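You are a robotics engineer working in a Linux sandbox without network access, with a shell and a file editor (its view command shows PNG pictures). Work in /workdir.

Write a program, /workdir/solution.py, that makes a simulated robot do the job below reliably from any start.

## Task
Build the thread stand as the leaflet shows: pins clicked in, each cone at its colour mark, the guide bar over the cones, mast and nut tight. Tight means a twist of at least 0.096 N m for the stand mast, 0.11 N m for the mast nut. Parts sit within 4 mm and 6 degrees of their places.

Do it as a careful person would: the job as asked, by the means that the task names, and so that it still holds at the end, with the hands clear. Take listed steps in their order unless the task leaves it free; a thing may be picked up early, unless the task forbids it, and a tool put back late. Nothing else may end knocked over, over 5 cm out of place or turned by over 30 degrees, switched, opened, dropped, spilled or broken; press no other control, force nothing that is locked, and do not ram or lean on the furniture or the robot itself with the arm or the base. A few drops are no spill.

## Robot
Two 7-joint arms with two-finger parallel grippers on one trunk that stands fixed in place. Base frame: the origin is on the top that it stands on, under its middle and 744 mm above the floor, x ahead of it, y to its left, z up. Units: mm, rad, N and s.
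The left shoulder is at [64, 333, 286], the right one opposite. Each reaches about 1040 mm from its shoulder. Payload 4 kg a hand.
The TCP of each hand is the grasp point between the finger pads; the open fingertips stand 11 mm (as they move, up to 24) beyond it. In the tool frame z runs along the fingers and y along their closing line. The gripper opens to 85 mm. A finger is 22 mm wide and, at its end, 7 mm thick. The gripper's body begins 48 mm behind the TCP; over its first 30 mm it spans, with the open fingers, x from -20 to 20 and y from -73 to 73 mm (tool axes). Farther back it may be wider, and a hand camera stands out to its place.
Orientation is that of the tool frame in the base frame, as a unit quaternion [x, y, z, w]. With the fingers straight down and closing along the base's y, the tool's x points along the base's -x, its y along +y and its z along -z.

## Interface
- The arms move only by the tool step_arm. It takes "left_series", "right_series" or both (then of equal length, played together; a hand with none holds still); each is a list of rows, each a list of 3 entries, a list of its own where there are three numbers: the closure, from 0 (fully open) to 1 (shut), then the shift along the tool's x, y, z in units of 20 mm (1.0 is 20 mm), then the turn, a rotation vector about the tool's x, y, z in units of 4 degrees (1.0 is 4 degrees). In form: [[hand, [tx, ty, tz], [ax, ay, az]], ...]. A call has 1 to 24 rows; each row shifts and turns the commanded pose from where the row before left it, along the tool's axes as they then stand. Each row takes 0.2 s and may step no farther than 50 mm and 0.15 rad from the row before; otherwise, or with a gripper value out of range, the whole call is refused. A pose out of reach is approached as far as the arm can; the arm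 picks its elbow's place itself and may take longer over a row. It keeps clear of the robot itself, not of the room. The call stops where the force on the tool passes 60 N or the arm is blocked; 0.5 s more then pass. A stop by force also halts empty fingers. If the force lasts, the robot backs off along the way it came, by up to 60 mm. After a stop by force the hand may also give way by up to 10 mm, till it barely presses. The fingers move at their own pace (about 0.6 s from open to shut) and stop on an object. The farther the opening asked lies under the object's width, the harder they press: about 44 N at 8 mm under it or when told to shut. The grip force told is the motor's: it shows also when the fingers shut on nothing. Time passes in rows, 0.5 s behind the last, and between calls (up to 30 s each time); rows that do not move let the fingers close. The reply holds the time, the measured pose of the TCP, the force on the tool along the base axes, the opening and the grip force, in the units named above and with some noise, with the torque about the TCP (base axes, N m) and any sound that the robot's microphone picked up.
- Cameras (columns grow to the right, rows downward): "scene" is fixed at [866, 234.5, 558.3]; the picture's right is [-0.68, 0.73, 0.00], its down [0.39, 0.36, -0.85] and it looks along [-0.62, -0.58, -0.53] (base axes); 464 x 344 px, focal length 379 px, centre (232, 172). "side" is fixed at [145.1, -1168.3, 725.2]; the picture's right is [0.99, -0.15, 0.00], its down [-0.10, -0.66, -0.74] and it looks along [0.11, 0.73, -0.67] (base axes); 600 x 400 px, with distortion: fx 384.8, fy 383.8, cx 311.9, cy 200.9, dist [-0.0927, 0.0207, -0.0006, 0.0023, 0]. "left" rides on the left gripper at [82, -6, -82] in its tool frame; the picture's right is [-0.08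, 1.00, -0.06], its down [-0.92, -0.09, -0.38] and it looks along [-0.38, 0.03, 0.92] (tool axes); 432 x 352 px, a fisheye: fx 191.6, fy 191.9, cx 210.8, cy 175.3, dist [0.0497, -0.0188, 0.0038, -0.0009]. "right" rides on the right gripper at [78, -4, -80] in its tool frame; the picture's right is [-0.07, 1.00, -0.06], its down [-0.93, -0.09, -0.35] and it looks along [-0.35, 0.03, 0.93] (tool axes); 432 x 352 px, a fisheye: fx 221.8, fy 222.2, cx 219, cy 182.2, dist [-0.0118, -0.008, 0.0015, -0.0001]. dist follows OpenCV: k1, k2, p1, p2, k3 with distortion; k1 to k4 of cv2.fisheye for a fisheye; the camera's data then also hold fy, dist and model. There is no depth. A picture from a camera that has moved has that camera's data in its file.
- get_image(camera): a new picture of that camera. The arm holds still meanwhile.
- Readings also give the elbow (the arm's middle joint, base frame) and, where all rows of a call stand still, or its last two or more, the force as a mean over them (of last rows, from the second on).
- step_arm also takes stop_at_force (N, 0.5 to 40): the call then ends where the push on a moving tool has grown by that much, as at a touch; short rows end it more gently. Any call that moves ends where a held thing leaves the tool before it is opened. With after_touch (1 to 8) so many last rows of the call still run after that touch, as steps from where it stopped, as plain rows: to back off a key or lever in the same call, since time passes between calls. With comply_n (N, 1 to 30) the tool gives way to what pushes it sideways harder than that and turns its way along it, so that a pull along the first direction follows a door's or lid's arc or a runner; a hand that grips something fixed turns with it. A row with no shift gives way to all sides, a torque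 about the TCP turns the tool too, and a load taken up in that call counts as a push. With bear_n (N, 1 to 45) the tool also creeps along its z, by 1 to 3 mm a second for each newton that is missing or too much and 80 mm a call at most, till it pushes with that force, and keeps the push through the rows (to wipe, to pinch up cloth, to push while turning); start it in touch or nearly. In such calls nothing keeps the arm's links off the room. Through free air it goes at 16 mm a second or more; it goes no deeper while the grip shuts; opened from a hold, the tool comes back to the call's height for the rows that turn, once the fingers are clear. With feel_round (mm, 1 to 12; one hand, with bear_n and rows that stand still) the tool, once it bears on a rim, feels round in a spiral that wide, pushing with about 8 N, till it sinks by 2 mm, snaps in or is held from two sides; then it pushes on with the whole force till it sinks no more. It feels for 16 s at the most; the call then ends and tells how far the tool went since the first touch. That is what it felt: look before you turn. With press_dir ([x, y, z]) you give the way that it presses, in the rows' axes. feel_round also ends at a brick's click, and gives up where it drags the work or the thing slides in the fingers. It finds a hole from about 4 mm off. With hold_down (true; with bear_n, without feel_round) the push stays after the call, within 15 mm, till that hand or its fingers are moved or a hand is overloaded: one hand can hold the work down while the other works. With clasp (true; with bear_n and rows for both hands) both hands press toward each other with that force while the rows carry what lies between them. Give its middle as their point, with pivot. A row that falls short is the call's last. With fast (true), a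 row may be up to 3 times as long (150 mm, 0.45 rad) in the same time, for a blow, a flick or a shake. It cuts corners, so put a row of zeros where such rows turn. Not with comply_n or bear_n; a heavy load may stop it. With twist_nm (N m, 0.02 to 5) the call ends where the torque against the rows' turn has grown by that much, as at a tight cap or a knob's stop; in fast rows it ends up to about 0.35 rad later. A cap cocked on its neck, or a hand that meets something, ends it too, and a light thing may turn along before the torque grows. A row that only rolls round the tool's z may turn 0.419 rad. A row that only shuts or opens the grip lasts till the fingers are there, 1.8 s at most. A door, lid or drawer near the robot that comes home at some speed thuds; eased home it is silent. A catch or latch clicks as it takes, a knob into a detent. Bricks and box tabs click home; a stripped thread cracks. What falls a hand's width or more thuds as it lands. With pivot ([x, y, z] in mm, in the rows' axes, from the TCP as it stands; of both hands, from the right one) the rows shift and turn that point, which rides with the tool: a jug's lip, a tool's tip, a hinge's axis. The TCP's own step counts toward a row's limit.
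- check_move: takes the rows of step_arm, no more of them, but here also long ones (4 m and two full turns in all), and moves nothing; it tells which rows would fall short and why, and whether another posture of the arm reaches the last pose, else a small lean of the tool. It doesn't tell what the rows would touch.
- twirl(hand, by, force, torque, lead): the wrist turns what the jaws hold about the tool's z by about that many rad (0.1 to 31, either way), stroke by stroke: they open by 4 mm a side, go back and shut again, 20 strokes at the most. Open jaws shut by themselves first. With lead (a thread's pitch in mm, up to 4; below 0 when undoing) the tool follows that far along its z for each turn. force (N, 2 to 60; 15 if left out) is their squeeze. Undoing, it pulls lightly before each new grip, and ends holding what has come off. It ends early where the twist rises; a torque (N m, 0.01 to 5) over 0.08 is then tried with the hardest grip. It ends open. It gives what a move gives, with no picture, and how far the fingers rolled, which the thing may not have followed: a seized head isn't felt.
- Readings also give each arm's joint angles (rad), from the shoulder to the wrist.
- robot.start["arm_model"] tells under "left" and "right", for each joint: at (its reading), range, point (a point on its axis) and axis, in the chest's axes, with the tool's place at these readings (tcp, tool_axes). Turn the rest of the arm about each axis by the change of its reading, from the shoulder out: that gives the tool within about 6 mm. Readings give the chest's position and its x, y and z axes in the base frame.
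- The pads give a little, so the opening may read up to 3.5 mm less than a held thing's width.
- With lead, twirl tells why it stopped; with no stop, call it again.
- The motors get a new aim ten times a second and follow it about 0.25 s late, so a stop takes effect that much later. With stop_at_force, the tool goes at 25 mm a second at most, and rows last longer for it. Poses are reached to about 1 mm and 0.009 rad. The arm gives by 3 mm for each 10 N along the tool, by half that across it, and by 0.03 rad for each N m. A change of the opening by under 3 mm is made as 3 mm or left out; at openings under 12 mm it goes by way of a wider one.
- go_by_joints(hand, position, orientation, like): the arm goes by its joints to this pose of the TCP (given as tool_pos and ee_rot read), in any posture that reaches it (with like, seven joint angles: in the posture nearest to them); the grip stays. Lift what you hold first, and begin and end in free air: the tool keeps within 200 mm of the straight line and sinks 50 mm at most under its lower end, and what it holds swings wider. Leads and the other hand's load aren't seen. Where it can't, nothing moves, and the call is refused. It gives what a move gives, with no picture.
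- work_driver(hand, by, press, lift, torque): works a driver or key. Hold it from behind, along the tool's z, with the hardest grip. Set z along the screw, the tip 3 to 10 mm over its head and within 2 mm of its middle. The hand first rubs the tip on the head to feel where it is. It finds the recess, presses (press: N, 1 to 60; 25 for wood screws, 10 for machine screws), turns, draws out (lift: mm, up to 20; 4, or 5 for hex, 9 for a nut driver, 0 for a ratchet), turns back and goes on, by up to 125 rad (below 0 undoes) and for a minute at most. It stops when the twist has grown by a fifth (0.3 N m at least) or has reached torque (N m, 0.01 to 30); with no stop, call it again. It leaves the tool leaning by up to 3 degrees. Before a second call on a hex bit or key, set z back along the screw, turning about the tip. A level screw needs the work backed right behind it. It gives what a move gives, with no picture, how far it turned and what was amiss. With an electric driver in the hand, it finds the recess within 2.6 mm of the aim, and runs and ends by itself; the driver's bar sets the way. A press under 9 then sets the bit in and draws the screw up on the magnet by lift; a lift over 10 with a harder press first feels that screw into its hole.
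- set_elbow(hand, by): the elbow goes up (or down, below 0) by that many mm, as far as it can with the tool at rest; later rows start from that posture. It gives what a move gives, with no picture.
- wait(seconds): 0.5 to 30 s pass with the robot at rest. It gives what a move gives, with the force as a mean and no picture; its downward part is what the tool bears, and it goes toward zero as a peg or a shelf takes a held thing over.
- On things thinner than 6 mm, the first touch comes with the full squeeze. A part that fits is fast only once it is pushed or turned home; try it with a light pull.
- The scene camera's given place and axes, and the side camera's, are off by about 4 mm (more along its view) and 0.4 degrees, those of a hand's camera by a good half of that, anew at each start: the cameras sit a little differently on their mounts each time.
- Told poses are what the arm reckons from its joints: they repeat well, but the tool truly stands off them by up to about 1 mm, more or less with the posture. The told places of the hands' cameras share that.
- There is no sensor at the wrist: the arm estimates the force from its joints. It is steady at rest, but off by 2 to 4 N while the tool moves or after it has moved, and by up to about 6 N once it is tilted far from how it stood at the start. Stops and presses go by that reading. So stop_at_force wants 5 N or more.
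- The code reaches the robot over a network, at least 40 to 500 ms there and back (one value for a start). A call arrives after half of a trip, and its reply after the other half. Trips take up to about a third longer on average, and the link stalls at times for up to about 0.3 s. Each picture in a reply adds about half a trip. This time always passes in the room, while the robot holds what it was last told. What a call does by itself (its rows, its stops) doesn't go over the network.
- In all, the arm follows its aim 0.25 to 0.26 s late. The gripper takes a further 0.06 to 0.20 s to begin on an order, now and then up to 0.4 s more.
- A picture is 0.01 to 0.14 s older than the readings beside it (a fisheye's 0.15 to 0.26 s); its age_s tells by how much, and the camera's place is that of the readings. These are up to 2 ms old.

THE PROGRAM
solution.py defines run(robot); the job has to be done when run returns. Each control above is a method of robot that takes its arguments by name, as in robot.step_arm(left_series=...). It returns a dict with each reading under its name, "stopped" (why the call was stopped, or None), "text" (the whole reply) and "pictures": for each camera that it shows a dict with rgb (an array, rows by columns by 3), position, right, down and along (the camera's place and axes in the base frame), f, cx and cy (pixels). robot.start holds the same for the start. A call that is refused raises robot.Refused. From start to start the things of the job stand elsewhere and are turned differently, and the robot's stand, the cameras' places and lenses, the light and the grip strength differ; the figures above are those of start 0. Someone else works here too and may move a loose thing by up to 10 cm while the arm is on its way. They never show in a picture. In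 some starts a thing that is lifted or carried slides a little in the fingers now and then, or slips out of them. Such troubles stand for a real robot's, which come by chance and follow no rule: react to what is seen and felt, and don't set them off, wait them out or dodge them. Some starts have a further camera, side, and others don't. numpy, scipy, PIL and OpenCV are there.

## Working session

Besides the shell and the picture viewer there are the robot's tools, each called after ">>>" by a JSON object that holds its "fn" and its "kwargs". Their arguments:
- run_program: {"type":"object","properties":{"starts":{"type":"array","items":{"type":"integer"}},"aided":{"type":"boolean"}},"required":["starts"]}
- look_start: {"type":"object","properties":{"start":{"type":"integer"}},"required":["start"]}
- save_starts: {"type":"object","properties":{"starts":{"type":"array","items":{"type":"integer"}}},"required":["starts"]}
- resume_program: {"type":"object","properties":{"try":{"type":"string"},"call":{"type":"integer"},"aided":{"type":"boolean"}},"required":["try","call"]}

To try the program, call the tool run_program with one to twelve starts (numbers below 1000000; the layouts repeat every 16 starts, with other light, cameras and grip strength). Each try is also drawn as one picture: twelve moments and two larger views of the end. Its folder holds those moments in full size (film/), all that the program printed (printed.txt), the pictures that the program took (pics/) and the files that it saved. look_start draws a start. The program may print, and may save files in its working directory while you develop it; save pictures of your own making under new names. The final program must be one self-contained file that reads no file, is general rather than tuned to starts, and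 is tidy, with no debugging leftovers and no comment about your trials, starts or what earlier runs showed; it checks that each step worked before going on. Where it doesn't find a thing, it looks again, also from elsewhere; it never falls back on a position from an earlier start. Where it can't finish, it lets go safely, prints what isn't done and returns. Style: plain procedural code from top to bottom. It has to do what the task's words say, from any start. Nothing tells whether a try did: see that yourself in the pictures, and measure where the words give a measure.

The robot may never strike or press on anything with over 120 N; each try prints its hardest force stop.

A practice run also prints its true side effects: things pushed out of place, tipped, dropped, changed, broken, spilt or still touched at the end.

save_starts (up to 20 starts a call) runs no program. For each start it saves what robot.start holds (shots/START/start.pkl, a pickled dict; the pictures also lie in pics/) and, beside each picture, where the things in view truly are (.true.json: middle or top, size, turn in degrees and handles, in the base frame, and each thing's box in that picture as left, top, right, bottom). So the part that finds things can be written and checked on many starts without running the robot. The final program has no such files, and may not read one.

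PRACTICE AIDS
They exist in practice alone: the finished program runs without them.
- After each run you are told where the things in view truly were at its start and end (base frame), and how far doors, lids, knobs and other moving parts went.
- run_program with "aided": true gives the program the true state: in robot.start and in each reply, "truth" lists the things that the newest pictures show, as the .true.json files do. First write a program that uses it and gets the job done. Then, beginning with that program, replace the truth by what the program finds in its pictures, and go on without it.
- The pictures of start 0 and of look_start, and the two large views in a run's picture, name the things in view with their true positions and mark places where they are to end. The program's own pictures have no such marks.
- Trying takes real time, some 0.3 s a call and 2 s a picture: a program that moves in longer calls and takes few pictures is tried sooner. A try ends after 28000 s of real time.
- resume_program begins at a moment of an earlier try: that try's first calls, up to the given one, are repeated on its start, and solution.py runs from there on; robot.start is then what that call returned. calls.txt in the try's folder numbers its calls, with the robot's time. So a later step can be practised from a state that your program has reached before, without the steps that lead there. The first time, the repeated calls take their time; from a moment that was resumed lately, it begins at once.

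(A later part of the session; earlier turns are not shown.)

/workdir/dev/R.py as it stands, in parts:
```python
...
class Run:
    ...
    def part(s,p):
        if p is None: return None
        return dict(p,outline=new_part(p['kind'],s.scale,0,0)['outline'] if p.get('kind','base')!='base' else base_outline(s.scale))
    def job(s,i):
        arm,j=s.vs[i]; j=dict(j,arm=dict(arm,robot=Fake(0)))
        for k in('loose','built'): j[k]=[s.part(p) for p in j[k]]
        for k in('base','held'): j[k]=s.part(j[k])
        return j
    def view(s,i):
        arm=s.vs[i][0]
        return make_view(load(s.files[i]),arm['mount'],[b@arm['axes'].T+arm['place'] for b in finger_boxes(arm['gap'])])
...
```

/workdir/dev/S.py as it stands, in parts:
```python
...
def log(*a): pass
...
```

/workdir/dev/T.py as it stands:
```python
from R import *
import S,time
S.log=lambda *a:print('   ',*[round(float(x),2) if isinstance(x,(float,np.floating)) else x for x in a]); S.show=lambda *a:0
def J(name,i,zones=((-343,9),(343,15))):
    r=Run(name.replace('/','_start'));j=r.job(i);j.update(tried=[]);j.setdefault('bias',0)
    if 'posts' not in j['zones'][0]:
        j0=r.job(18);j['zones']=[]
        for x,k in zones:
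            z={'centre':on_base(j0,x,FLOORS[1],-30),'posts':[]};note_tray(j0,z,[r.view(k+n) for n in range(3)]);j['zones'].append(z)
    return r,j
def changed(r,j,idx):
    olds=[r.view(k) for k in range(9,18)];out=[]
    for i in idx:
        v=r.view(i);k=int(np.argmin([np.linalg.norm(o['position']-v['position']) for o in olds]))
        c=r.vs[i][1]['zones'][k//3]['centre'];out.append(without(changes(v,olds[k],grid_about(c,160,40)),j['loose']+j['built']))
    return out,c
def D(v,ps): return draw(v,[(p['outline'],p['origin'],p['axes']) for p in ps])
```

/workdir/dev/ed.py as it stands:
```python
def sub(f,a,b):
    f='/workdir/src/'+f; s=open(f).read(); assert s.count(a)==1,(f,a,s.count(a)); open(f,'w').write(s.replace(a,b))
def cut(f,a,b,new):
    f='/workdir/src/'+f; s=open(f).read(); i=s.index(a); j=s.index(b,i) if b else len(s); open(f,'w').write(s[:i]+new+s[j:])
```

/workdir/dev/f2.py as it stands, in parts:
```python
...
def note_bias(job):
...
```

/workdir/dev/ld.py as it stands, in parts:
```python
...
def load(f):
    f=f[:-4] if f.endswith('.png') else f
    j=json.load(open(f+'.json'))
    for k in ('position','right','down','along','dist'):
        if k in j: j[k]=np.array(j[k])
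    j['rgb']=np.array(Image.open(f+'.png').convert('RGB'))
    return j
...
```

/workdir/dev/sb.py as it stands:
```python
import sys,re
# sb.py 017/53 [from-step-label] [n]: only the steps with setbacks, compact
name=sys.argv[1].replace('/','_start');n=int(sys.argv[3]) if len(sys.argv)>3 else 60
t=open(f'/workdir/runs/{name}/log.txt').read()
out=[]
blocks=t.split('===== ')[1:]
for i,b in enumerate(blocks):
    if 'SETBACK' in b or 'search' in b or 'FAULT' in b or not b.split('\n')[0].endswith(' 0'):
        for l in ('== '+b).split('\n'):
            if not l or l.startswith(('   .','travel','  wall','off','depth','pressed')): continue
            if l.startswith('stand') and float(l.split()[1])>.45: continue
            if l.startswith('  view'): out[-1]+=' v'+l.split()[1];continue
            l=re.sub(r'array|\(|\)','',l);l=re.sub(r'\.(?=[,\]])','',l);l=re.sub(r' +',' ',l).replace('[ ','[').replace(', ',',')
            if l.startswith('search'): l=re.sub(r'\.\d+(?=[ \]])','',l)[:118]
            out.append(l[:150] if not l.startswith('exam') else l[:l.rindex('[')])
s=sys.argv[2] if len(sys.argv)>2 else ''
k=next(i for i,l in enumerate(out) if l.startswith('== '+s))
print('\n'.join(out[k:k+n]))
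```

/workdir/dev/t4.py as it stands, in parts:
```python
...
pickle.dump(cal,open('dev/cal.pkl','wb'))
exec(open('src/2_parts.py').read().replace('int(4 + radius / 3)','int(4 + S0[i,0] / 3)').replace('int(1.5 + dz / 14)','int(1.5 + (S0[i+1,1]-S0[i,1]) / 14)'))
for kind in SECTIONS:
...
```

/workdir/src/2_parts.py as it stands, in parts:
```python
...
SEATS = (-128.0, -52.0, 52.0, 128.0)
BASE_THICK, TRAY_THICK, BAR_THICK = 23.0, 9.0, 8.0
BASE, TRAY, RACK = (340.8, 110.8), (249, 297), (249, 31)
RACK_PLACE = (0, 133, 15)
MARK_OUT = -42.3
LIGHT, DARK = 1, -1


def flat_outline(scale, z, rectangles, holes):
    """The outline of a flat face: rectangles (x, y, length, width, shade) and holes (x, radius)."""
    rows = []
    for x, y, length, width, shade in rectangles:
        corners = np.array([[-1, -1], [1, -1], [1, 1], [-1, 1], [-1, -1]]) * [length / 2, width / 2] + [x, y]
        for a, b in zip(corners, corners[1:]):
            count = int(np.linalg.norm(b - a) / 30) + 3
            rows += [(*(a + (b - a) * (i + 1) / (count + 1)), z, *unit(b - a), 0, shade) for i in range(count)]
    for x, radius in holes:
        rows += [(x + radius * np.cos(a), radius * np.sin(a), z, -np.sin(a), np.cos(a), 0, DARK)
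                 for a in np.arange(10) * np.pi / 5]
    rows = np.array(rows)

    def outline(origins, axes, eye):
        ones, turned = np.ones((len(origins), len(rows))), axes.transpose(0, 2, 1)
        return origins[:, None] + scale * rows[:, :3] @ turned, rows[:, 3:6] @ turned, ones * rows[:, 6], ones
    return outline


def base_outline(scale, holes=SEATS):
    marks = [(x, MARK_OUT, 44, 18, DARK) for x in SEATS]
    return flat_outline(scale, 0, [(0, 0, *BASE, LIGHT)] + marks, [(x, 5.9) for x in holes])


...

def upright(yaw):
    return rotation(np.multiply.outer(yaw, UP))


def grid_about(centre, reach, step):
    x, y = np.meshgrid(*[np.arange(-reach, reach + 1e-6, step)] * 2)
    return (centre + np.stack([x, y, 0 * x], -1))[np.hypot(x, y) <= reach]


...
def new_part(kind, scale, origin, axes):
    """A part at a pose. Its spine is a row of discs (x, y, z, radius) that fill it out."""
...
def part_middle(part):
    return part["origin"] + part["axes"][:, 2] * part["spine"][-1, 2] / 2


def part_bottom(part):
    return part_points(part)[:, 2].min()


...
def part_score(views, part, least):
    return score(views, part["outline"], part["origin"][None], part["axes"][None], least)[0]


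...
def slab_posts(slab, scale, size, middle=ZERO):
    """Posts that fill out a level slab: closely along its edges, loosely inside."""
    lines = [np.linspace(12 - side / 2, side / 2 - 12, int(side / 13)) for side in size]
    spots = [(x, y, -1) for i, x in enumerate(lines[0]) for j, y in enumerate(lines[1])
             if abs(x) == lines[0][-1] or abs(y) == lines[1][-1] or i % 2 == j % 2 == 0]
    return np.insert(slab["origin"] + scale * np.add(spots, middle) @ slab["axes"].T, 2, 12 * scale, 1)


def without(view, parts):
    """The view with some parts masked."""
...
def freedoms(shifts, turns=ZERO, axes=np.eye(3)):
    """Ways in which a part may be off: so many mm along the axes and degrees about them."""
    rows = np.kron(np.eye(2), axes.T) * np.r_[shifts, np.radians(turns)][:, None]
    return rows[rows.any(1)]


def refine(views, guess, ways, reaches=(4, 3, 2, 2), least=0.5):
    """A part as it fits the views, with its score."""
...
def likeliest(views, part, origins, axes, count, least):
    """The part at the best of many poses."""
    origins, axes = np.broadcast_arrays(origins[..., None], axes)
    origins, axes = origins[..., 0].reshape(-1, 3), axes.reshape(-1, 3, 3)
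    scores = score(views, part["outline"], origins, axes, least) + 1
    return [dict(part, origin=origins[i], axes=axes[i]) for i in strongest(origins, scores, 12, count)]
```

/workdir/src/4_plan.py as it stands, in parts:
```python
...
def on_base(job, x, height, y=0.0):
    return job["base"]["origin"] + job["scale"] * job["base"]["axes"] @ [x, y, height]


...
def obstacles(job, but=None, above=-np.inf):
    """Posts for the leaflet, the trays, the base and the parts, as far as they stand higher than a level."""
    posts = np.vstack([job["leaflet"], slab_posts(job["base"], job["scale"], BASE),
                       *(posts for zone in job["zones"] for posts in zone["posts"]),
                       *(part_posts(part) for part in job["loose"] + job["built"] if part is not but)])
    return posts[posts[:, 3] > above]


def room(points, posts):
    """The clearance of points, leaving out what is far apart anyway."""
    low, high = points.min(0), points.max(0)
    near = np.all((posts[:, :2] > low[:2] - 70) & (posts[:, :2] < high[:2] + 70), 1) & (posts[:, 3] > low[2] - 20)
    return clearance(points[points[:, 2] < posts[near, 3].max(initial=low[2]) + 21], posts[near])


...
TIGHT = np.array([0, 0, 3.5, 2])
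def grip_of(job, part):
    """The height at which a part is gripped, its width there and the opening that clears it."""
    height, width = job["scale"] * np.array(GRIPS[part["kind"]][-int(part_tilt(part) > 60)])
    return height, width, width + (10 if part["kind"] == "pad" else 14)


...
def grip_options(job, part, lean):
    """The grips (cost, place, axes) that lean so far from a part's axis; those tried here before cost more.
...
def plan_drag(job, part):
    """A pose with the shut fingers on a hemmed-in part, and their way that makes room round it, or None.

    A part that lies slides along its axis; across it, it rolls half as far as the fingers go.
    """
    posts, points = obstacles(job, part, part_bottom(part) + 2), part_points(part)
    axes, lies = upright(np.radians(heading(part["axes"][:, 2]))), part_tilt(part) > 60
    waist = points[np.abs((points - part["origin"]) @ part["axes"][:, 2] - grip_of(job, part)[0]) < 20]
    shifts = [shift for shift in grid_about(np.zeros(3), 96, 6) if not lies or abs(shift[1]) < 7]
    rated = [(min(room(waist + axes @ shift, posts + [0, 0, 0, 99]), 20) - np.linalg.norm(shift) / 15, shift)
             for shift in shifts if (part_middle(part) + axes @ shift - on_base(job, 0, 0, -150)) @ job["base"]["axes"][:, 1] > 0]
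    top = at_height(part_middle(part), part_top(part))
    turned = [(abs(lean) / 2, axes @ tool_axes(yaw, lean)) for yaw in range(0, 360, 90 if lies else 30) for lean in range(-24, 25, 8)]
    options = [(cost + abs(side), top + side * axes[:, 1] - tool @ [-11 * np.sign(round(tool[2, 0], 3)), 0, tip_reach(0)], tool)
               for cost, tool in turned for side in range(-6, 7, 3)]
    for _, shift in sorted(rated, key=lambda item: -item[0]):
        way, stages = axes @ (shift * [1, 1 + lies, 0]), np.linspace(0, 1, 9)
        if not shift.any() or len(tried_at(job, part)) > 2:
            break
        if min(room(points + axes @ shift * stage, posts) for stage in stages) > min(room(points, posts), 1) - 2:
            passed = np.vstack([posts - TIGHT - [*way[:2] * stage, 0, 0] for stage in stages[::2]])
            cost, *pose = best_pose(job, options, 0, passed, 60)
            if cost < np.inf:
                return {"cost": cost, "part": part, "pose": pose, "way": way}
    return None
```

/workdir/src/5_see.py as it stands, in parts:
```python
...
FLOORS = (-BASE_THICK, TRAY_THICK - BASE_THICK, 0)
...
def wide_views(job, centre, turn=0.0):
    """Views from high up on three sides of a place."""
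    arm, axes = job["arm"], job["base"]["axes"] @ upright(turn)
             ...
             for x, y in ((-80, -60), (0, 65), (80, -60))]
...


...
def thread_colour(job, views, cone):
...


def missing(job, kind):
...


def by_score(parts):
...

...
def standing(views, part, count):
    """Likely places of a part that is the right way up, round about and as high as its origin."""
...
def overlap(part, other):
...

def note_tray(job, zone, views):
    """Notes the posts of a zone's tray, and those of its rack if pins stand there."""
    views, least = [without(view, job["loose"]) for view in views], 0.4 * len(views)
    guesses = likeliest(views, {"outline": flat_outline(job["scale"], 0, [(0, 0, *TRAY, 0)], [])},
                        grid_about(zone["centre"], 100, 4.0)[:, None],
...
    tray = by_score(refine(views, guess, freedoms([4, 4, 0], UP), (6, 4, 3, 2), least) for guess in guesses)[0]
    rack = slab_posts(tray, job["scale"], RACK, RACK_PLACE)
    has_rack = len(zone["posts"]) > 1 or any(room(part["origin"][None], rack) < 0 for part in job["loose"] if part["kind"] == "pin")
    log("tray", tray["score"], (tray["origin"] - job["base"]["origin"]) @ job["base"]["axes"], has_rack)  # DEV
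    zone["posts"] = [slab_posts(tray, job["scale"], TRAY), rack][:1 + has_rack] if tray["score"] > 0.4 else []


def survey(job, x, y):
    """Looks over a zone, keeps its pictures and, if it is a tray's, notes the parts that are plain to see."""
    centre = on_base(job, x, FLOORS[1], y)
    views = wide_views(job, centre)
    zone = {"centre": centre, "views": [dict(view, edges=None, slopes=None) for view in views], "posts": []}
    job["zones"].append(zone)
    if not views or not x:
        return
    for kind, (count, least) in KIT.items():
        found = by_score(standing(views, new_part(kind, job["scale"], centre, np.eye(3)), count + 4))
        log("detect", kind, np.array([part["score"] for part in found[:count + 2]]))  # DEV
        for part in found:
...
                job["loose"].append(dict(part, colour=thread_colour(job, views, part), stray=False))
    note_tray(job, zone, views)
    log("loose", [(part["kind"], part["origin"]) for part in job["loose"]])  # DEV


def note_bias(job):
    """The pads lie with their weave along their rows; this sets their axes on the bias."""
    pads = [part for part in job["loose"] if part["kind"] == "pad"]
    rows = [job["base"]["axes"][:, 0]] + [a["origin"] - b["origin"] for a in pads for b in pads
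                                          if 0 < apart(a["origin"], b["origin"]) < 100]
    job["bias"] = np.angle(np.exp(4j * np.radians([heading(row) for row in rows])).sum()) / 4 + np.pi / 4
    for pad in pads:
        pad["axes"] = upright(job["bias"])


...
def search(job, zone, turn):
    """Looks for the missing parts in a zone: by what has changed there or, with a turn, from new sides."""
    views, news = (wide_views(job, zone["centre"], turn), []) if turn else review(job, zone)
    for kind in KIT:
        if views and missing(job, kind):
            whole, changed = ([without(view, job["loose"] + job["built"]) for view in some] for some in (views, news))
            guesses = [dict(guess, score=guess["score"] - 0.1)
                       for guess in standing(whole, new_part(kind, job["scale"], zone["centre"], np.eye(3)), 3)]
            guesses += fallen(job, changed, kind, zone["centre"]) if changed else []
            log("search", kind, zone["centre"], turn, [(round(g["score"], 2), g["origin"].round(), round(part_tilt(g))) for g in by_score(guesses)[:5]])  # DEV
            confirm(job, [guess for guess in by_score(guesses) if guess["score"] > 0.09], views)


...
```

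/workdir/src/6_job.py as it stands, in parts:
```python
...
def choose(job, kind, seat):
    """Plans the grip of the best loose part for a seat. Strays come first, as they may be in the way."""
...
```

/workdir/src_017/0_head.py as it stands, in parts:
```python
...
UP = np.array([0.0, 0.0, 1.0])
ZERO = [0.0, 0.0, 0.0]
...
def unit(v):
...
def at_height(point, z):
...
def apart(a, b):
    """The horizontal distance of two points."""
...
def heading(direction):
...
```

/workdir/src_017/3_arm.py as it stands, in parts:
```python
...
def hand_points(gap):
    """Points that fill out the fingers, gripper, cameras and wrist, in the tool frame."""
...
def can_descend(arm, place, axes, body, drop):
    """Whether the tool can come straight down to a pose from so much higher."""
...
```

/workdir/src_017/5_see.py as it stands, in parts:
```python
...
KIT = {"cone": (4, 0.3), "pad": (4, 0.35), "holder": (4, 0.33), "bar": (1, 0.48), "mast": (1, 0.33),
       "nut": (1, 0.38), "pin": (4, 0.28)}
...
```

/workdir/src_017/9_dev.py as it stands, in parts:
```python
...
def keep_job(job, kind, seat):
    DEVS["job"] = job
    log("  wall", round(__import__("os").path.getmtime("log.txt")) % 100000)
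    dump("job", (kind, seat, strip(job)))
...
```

```bash
cd /workdir/dev && cat > p11.py <<'E'
from T import *
r,j=J('017/59',66);part=r.part(pickle.load(open('/tmp/ex59_66','rb')));B=j['base'];part['origin']=part['origin']+B['axes']@[0,-42,0];part['stray']=True
j['loose']=[q for q in j['loose'] if q['kind']!='pin']+[part]
posts=obstacles(j,part,part_bottom(part)+2)-TIGHT;op=grip_of(j,part)[1]+6;body=hand_points(op)
for lean in range(-135,136,15):
    for c,p,a in grip_options(j,part,lean)[3::5]:
        P=body@a.T+p;print(lean,(p-B['origin'])@B['axes'],a[:,0]@B['axes'],round(room(P,posts),1),round(P[body[:,2]<-60,2].min()-B['origin'][2]),can_descend(j['arm'],p-3*UP,a,body,100))
E
python p11.py | sed 's/  */ /g'
```

```text
 tray 0.68 [-310.45 -40.02 -13.54] True
 tray 0.75 [353.9 -18.95 -13.54] False
-135 [-171.17 -93.57 3.68] [ 0.01 0.71 -0.71] -4.2 -15 False
-120 [-171.3 -100.34 5.26] [ 0.02 0.87 -0.5 ] 1.6 20 False
-105 [-171.35 -103.06 5.03] [ 0.02 0.97 -0.26] 1.0 52 False
-90 [-171.35 -102.94 3.01] [ 0.02 1. -0. ] 0.7 68 True
-75 [-171.34 -102.81 5.03] [0.02 0.97 0.26] 2.0 62 True
-60 [-171.4 -105.53 5.26] [0.02 0.87 0.5 ] 1.6 45 True
-45 [-171.53 -112.3 3.68] [0.01 0.71 0.71] 1.6 19 True
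-30 [-171.64 -118.43 0.41] [0.01 0.5 0.87] 1.3 -10 True
30 [-171.64 -118.43 0.41] [-0.01 -0.5 -0.87] 1.3 -50 True
45 [-171.53 -112.3 3.68] [-0.01 -0.71 -0.71] 1.6 -15 True
60 [-171.4 -105.53 5.26] [-0.02 -0.87 -0.5 ] 1.6 20 True
75 [-171.34 -102.81 5.03] [-0.02 -0.97 -0.26] 2.0 52 True
90 [-171.35 -102.94 3.01] [-0.02 -1. 0. ] 0.7 68 True
105 [-171.35 -103.06 5.03] [-0.02 -0.97 0.26] 1.0 62 False
120 [-171.3 -100.34 5.26] [-0.02 -0.87 0.5 ] 1.6 45 False
135 [-171.17 -93.57 3.68] [-0.01 -0.71 0.71] 1.6 19 False
```

```bash
cd /workdir/dev && python - <<'E'
from ed import *
cut('4_plan.py','    waist = points[','    top = at_height(part_middle(part)','''    inward, front = job["base"]["axes"][:, 1], on_base(job, 0, 0, -155)
    rated = [(np.mean([min(room(third + axes @ shift, posts + [0, 0, 0, 99]), 20) for third in np.array_split(points, 3)])
              - np.linalg.norm(shift) / 40, shift) for shift in grid_about(np.zeros(3), 120, 6)
             if (not lies or abs(shift[1]) < 7) and (part_middle(part) + axes @ shift - front) @ inward > 0]
''')
E
timeout 500 python p10.py | grep -v tray| sed 's/  */ /g' | sed 's/off.*\]//'
```

```text
017/59 pin [-171. -29. -16.] cost 26 None way [ 10.03 -102.21 0. ]  17.1
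017/59 pin [-167. -131. -16.] cost 69 False way [0. 0. 0.]  0.3
017/59 pin [-121. -121. -16.] cost 17 True way [0. 0. 0.]  0.1
017/53 pin [-236. 67. -8.] cost 75 False way [0. 0. 0.]  0.9
017/53 pin [ 0. -123. -17.] cost 19 True way [0. 0. 0.]  0.1
017/52 holder [111. -68. -9.] cost 6 None way [-111.77 -25.46 0. ]  0.7
017/52 holder [ -2. -88. -9.] cost 37 True way [0. 0. 0.]  0.1
017/55 pad [-150. -89. -17.] cost 68 False way [0. 0. 0.]  4.0
017/55 pad [ -0. -120. -18.] cost 43 True way [0. 0. 0.]  0.5
017/57 pad [-188. 4. -9.] cost 57 True way [0. 0. 0.]  1.0
```

```bash
cd /workdir && python - <<'E'
import sys; sys.path.insert(0,'dev')
from ed import *
sub('9_dev.py','% 100000)','% 100000, "MB", __import__("resource").getrusage(0).ru_maxrss // 1024)')
E
cat > dev/names.py <<'E'
import ast,builtins,sys
src=open('/workdir/solution.py').read();t=ast.parse(src)
defs={n.id for n in ast.walk(t) if isinstance(n,ast.Name) and isinstance(n.ctx,ast.Store)}|{n.name for n in ast.walk(t) if isinstance(n,(ast.FunctionDef,ast.ClassDef))}|{a.arg for a in ast.walk(t) if isinstance(a,ast.arg)}|{(a.asname or a.name) for a in ast.walk(t) if isinstance(a,ast.alias)}|{h.name for h in ast.walk(t) if isinstance(h,ast.ExceptHandler)}
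uses={n.id for n in ast.walk(t) if isinstance(n,ast.Name) and isinstance(n.ctx,ast.Load)}
print('undefined',uses-defs-set(dir(builtins)));print('unused',defs-uses)
import symtable
top=symtable.symtable(src,'s','exec');G={s.get_name() for s in top.get_symbols() if s.is_assigned() or s.is_imported() or s.is_namespace()}|set(dir(builtins))
def walk(tb):
    for s in tb.get_symbols():
        if s.is_global() and s.get_name() not in G: print('unbound',tb.get_name(),s.get_name())
    for c in tb.get_children(): walk(c)
walk(top)
E
sh dev/build.sh dev/f2.py && python dev/names.py; grep -n 'plan\["axes"\]\|"failed"\|is_tray' solution.py
```

```text
undefined set()
unused {None, '_screw', 'run'}
1401:    place, axes = tool_for(in_tool(part, place, plan["axes"]), seen)
```

```bash
cd /workdir && sed -i 's/in_tool(part, place, plan\["axes"\])/in_tool(part, place, axes)/' src/6_job.py && sh dev/build.sh dev/f2.py && cd dev && cat > p14.py <<'E'
from T import *
r=Run('017_start51');j=r.job(9);j.update(zones=[],loose=[],tried=[])
S.log=lambda *a:0
for (x,y),k in (((343,-30),15),((0,-60),12),((-343,-30),9)):
    S.look_from=lambda job,poses:[dict(r.view(k+n),pose=p) for n,p in enumerate(poses)]
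    survey(j,x,y)
note_bias(j);print([missing(j,k) for k in KIT],[len(z['posts']) for z in j['zones']])
seq=iter([9,10,11,63,64,65,66,67,68]+list(range(9,30)))
z=j['zones'][2];j['arm']['place']=z['views'][0]['pose'][0]
def lf(job,poses):
    if len(poses)==1: return [dict(r.view(9+[o['pose'] is poses[0] for o in z['views']].index(True)),pose=poses[0])]
    print([(p.round(),round(heading(a[:,0])),np.degrees(np.arcsin(a[2,0])).round()) for p,a in poses]);return [r.view(i) for i in (63,64,65)]
S.look_from=lf;S.log=lambda *a:print(*[str(x)[:200] for x in a])
search(j,z,0)
t=time.time();print(choose(j,'mast',0)['cost'],choose(j,'pad',52)['cost'],time.time()-t)
import resource;print(resource.getrusage(0).ru_maxrss//1024)
E
python p14.py | sed 's/array//g;s/  */ /g'
```

```text
[0, 0, 0, 0, 0, 0, 1] [1, 0, 1]
tray 0.6018167696941445 [-331.92 -87.88 -13.25] False
search pin [ 174.14 -692.91 2.54] 0 [(0.07, ([ 84., -879., 3.]), 0), (0.06, ([ 174., -893., 3.]), 0), (0.06, ([ 253., -471., 3.]), 0), (0.0, ([ 174., -933., -6.]), 0), (0.0, ([ 138., -930., -6.]), 
0.006141800765395278 41.30495308465953 0.6903953552246094
255
```

```bash
cd /workdir/dev && python - <<'E'
from ed import *
sub('2_parts.py','''def flat_outline(scale, z, rectangles, holes):
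    """The outline of a flat face: rectangles (x, y, length, width, shade) and holes (x, radius)."""
    rows = []
    for x, y, length, width, shade in rectangles:''','''def flat_outline(scale, rectangles, holes=()):
    """The outline of level faces: rectangles (x, y, z, length, width, shade) and holes (x, z, radius)."""
    rows = []
    for x, y, z, length, width, shade in rectangles:''')
sub('2_parts.py','for x, radius in holes:','for x, z, radius in holes:')
cut('2_parts.py','def base_outline(','def upright(','''def base_outline(scale):
    marks = [(x, MARK_OUT, 0, 44, 18, DARK) for x in SEATS]
    return flat_outline(scale, [(*ZERO, *BASE, LIGHT)] + marks, [(x, 0, 5.9) for x in SEATS])


def bar_outline(scale):
    holes = [(0, BAR_THICK, 2.6)] + [(x, BAR_THICK, 2.2) for x in SEATS]
    return flat_outline(scale, [(0, 0, BAR_THICK, 287, 20.8, LIGHT)], holes)


def tray_outline(scale, has_rack):
    return flat_outline(scale, [(*ZERO, *TRAY, 0), (*RACK_PLACE, *RACK, 0)][:1 + has_rack])


''')
sub('2_parts.py','''RACK_PLACE = (0, 133, 15)
''','''RACK_PLACE = (0, 133, 15)
RACK_HOLES = np.array([(x, 133, 0) for x in (-96, -32, 32, 96)])
''')
cut('5_see.py','def note_tray(','def note_bias(','''def note_tray(job, zone, views):
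    """Notes the posts of a zone's tray. The one with the holders has a rack with holes for the pins."""
    views, least, scale = [without(view, job["loose"]) for view in views], 0.4 * len(views), job["scale"]
    has_rack = len(zone["holes"]) > 0 or any(part["kind"] == "holder" and apart(part["origin"], zone["centre"]) < 130
                                             for part in job["loose"] if not part["stray"])
    guesses = likeliest(views, {"outline": tray_outline(scale, has_rack)}, grid_about(zone["centre"], 110, 4.0)[:, None],
                        upright(np.radians(np.arange(-24, 25, 1.5))) @ job["base"]["axes"], 20, least)
    tray = by_score(refine(views, guess, freedoms([4, 4, 0], UP), reaches, least)
                    for guess in guesses for reaches in ((6, 4, 3, 2), (3, 2, 2)))[0]
    log("tray", tray["score"], (tray["origin"] - job["base"]["origin"]) @ job["base"]["axes"], has_rack)  # DEV
    if tray["score"] > 0.4:
        zone["posts"] = [slab_posts(tray, scale, TRAY), slab_posts(tray, scale, RACK, RACK_PLACE)][:1 + has_rack]
        zone["holes"] = tray["origin"] + scale * RACK_HOLES @ tray["axes"].T if has_rack else []


def on_tray(job, zone, views, kind, count):
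    """Likely parts of a kind that stand as high as a tray. A pin in a hole of the rack needs less proof."""
    part = new_part(kind, job["scale"], zone["centre"], np.eye(3))
    racked = [refine(views, dict(part, origin=hole), freedoms([1, 1, 0], [0.6, 0.6, 0]), (2, 2), 0.6 * len(views))
              for hole in zone["holes"] if kind == "pin"]
    return by_score(standing(views, part, count) + [dict(pin, score=pin["score"] + 0.18) for pin in racked])


def survey(job, x, y):
    """Looks over a zone, keeps its pictures and, if it is a tray's, notes the parts that are plain to see."""
    centre = on_base(job, x, FLOORS[1], y)
    views = wide_views(job, centre)
    zone = {"centre": centre, "views": [dict(view, edges=None, slopes=None) for view in views], "posts": [], "holes": []}
    job["zones"].append(zone)
    if not views or not x:
        return
    for kind, (count, least) in KIT.items():
        if kind == "pin":
            note_tray(job, zone, views)
        found = on_tray(job, zone, views, kind, count + 4)
        log("detect", kind, np.array([part["score"] for part in found]))  # DEV
        for part in found:
            if missing(job, kind) and part["score"] > least + 0.05 and not any(overlap(part, other) for other in job["loose"]):
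                job["loose"].append(dict(part, colour=thread_colour(job, views, part), stray=False,
                                         score=part_score(views, part, 0.6 * len(views))))
    log("loose", [(part["kind"], part["origin"]) for part in job["loose"]])  # DEV


''')
sub('5_see.py','''            guesses = [dict(guess, score=guess["score"] - 0.1)
                       for guess in standing(whole, new_part(kind, job["scale"], zone["centre"], np.eye(3)), 3)]
''','''            guesses = [dict(guess, score=guess["score"] * 0.6) for guess in on_tray(job, zone, whole, kind, 3)]
''')
E
sed -i "s/'posts':\[\]}/'posts':[],'holes':[]}/" T.py; grep -n "base_outline(.*,\|flat_outline(" ../src/*.py S.py | cut -c1-120
cat > p9.py <<'E'
from T import *
for s in range(48,60):
    r,j=J(f'017/{s}',18,((-343,9),));z=j['zones'][0];vs=[r.view(k) for k in (9,10,11)]
    f=on_tray(j,z,vs,'pin',8);H=z['holes'];u=unit(H[3]-H[0]);A=np.stack([u,np.cross(UP,u)],1)
    for p in f[:8]:
        k=np.argmin([apart(h,p['origin']) for h in H]);print(f"{p['score']:.2f}",k,*((p['origin']-H[k])@A).round().astype(int),end='; ')
    print()
E
timeout 550 python p9.py | sed 's/  */ /g' | paste - -
```

```text
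../src/2_parts.py:14:def flat_outline(scale, rectangles, holes=()):
../src/2_parts.py:35:    return flat_outline(scale, [(*ZERO, *BASE, LIGHT)] + marks, [(x, 0, 5.9) for x in SEATS])
../src/2_parts.py:40:    return flat_outline(scale, [(0, 0, BAR_THICK, 287, 20.8, LIGHT)], holes)
../src/2_parts.py:44:    return flat_outline(scale, [(*ZERO, *TRAY, 0), (*RACK_PLACE, *RACK, 0)][:1 + has_rack])
../src/5_see.py:79:        return [(remount(view, values[5:]), base_outline(scale + values[4] / 170), origin + values[:3
../src/5_see.py:91:             for origin, yaw in flat_candidates([view], base_outline(0.96), np.eye(3), centre, reach,
 tray 0.58 [-323.59 -99.96 -13.44] True	0.51 3 -1 29; 0.43 1 -1 29; 0.41 2 -1 29; 0.27 0 0 29; 0.22 0 -121 -79; 0.19 3 140 -102; 0.16 3 111 -105; 0.16 0 -122 -68; 
 tray 0.61 [-307.76 -59.4 -13.72] True	0.71 3 0 -1; 0.68 2 0 -1; 0.59 1 0 -1; 0.53 3 0 -2; 0.50 2 0 -1; 0.41 1 1 -1; 0.40 0 2 -22; 0.32 3 108 -150; 
 tray 0.5 [-327.51 -92.93 -13.48] True	0.46 0 -1 0; 0.40 3 12 51; 0.39 2 0 28; 0.29 0 -2 1; 0.26 3 136 -91; 0.26 1 1 0; 0.25 3 124 -92; 0.22 3 111 -92; 
 tray 0.56 [-331.97 -87.82 -13.25] True	0.52 3 0 29; 0.42 1 0 29; 0.41 2 0 28; 0.23 0 0 0; 0.17 0 -92 0; 0.17 3 -22 -89; 0.16 0 -96 -92; 0.16 3 151 -119; 
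 tray 0.5 [-329.77 -27.39 -13.09] True	0.52 2 -2 19; 0.50 1 0 -1; 0.47 3 -4 19; 0.46 0 0 -1; 0.33 1 -1 -2; 0.30 3 145 -167; 0.28 0 0 -1; 0.28 0 -126 -69; 
 tray 0.57 [-313.49 -26.16 -13.76] True	0.57 2 0 0; 0.39 2 0 -1; 0.38 3 -4 21; 0.37 1 11 -23; 0.29 0 5 20; 0.24 3 0 0; 0.24 1 0 0; 0.23 3 106 -156; 
 tray 0.52 [-312.79 -5.19 -13.12] True	0.44 1 7 9; 0.43 3 -5 -31; 0.36 2 0 -11; 0.36 0 1 -31; 0.24 0 -115 -112; 0.23 0 -132 -102; 0.20 1 0 0; 0.19 3 0 0; 
 tray 0.59 [-302.64 -67.79 -13.48] True	0.45 3 3 8; 0.44 1 0 29; 0.42 2 13 51; 0.30 0 0 29; 0.20 3 103 -149; 0.19 3 0 0; 0.19 1 0 1; 0.19 0 0 1; 
 tray 0.56 [-309.51 -40.84 -13.72] True	0.68 3 0 0; 0.64 2 0 0; 0.57 1 0 0; 0.51 0 0 0; 0.50 3 0 -1; 0.46 2 0 -1; 0.41 1 -1 -1; 0.33 0 0 -1; 
 tray 0.58 [-288.09 -80.72 -13.04] True	0.49 2 -1 -13; 0.46 3 -1 -12; 0.43 1 0 -12; 0.36 0 -9 -32; 0.30 3 0 -1; 0.25 2 0 -2; 0.22 3 120 -133; 0.21 1 0 0; 
 tray 0.59 [-300.77 -4.22 -13. ] True	0.41 3 -1 -12; 0.40 2 -1 -12; 0.39 0 0 -12; 0.36 1 0 -12; 0.24 3 126 -177; 0.24 0 0 0; 0.24 3 116 -178; 0.18 3 0 0; 
 tray 0.5 [-310.42 -39.98 -13.54] True	0.43 1 0 -12; 0.42 2 -1 -11; 0.37 3 -4 12; 0.33 0 -1 -11; 0.22 0 0 1; 0.22 3 119 -165; 0.21 3 0 0; 0.19 3 105 -163; 
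```

```bash
cd /workdir && ls src dev && wc -l src/*.py && grep -n "RACK" src/*.py
```

```text
dev:
R.py
S.py
T.py
Z.py
a.png
b.png
build.sh
cal.pkl
e1.py
e2.py
e3.py
ed.py
f1.py
f2.py
found.pkl
kin.py
ld.py
lg.sh
lib.py
ls.py
ls.txt
mot.py
names.py
o.txt
o1.txt
o2.txt
p1.py
p10.py
p11.py
p12.py
p13.py
p14.py
p2.py
p3.py
p4.py
p5.py
p6.py
p7.py
p8.py
p9.py
resume.py
sb.py
scene.png
sh.py
side.png
state.py
sum.py
t.py
t2.py
t3.py
t4.py
t5.py
t6.py
t7.py
t8.py
t9.py

src:
0_head.py
1_cam.py
2_parts.py
3_arm.py
4_plan.py
5_see.py
6_job.py
9_dev.py
   42 src/0_head.py
  153 src/1_cam.py
  260 src/2_parts.py
  200 src/3_arm.py
  287 src/4_plan.py
  415 src/5_see.py
  294 src/6_job.py
   53 src/9_dev.py
 1704 total
src/2_parts.py:7:BASE, TRAY, RACK = (340.8, 110.8), (249, 297), (249, 31)
src/2_parts.py:8:RACK_PLACE = (0, 133, 15)
src/2_parts.py:9:RACK_HOLES = np.array([(x, 133, 0) for x in (-96, -32, 32, 96)])
src/2_parts.py:44:    return flat_outline(scale, [(*ZERO, *TRAY, 0), (*RACK_PLACE, *RACK, 0)][:1 + has_rack])
src/5_see.py:188:        zone["posts"] = [slab_posts(tray, scale, TRAY), slab_posts(tray, scale, RACK, RACK_PLACE)][:1 + has_rack]
src/5_see.py:189:        zone["holes"] = tray["origin"] + scale * RACK_HOLES @ tray["axes"].T if has_rack else []
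```

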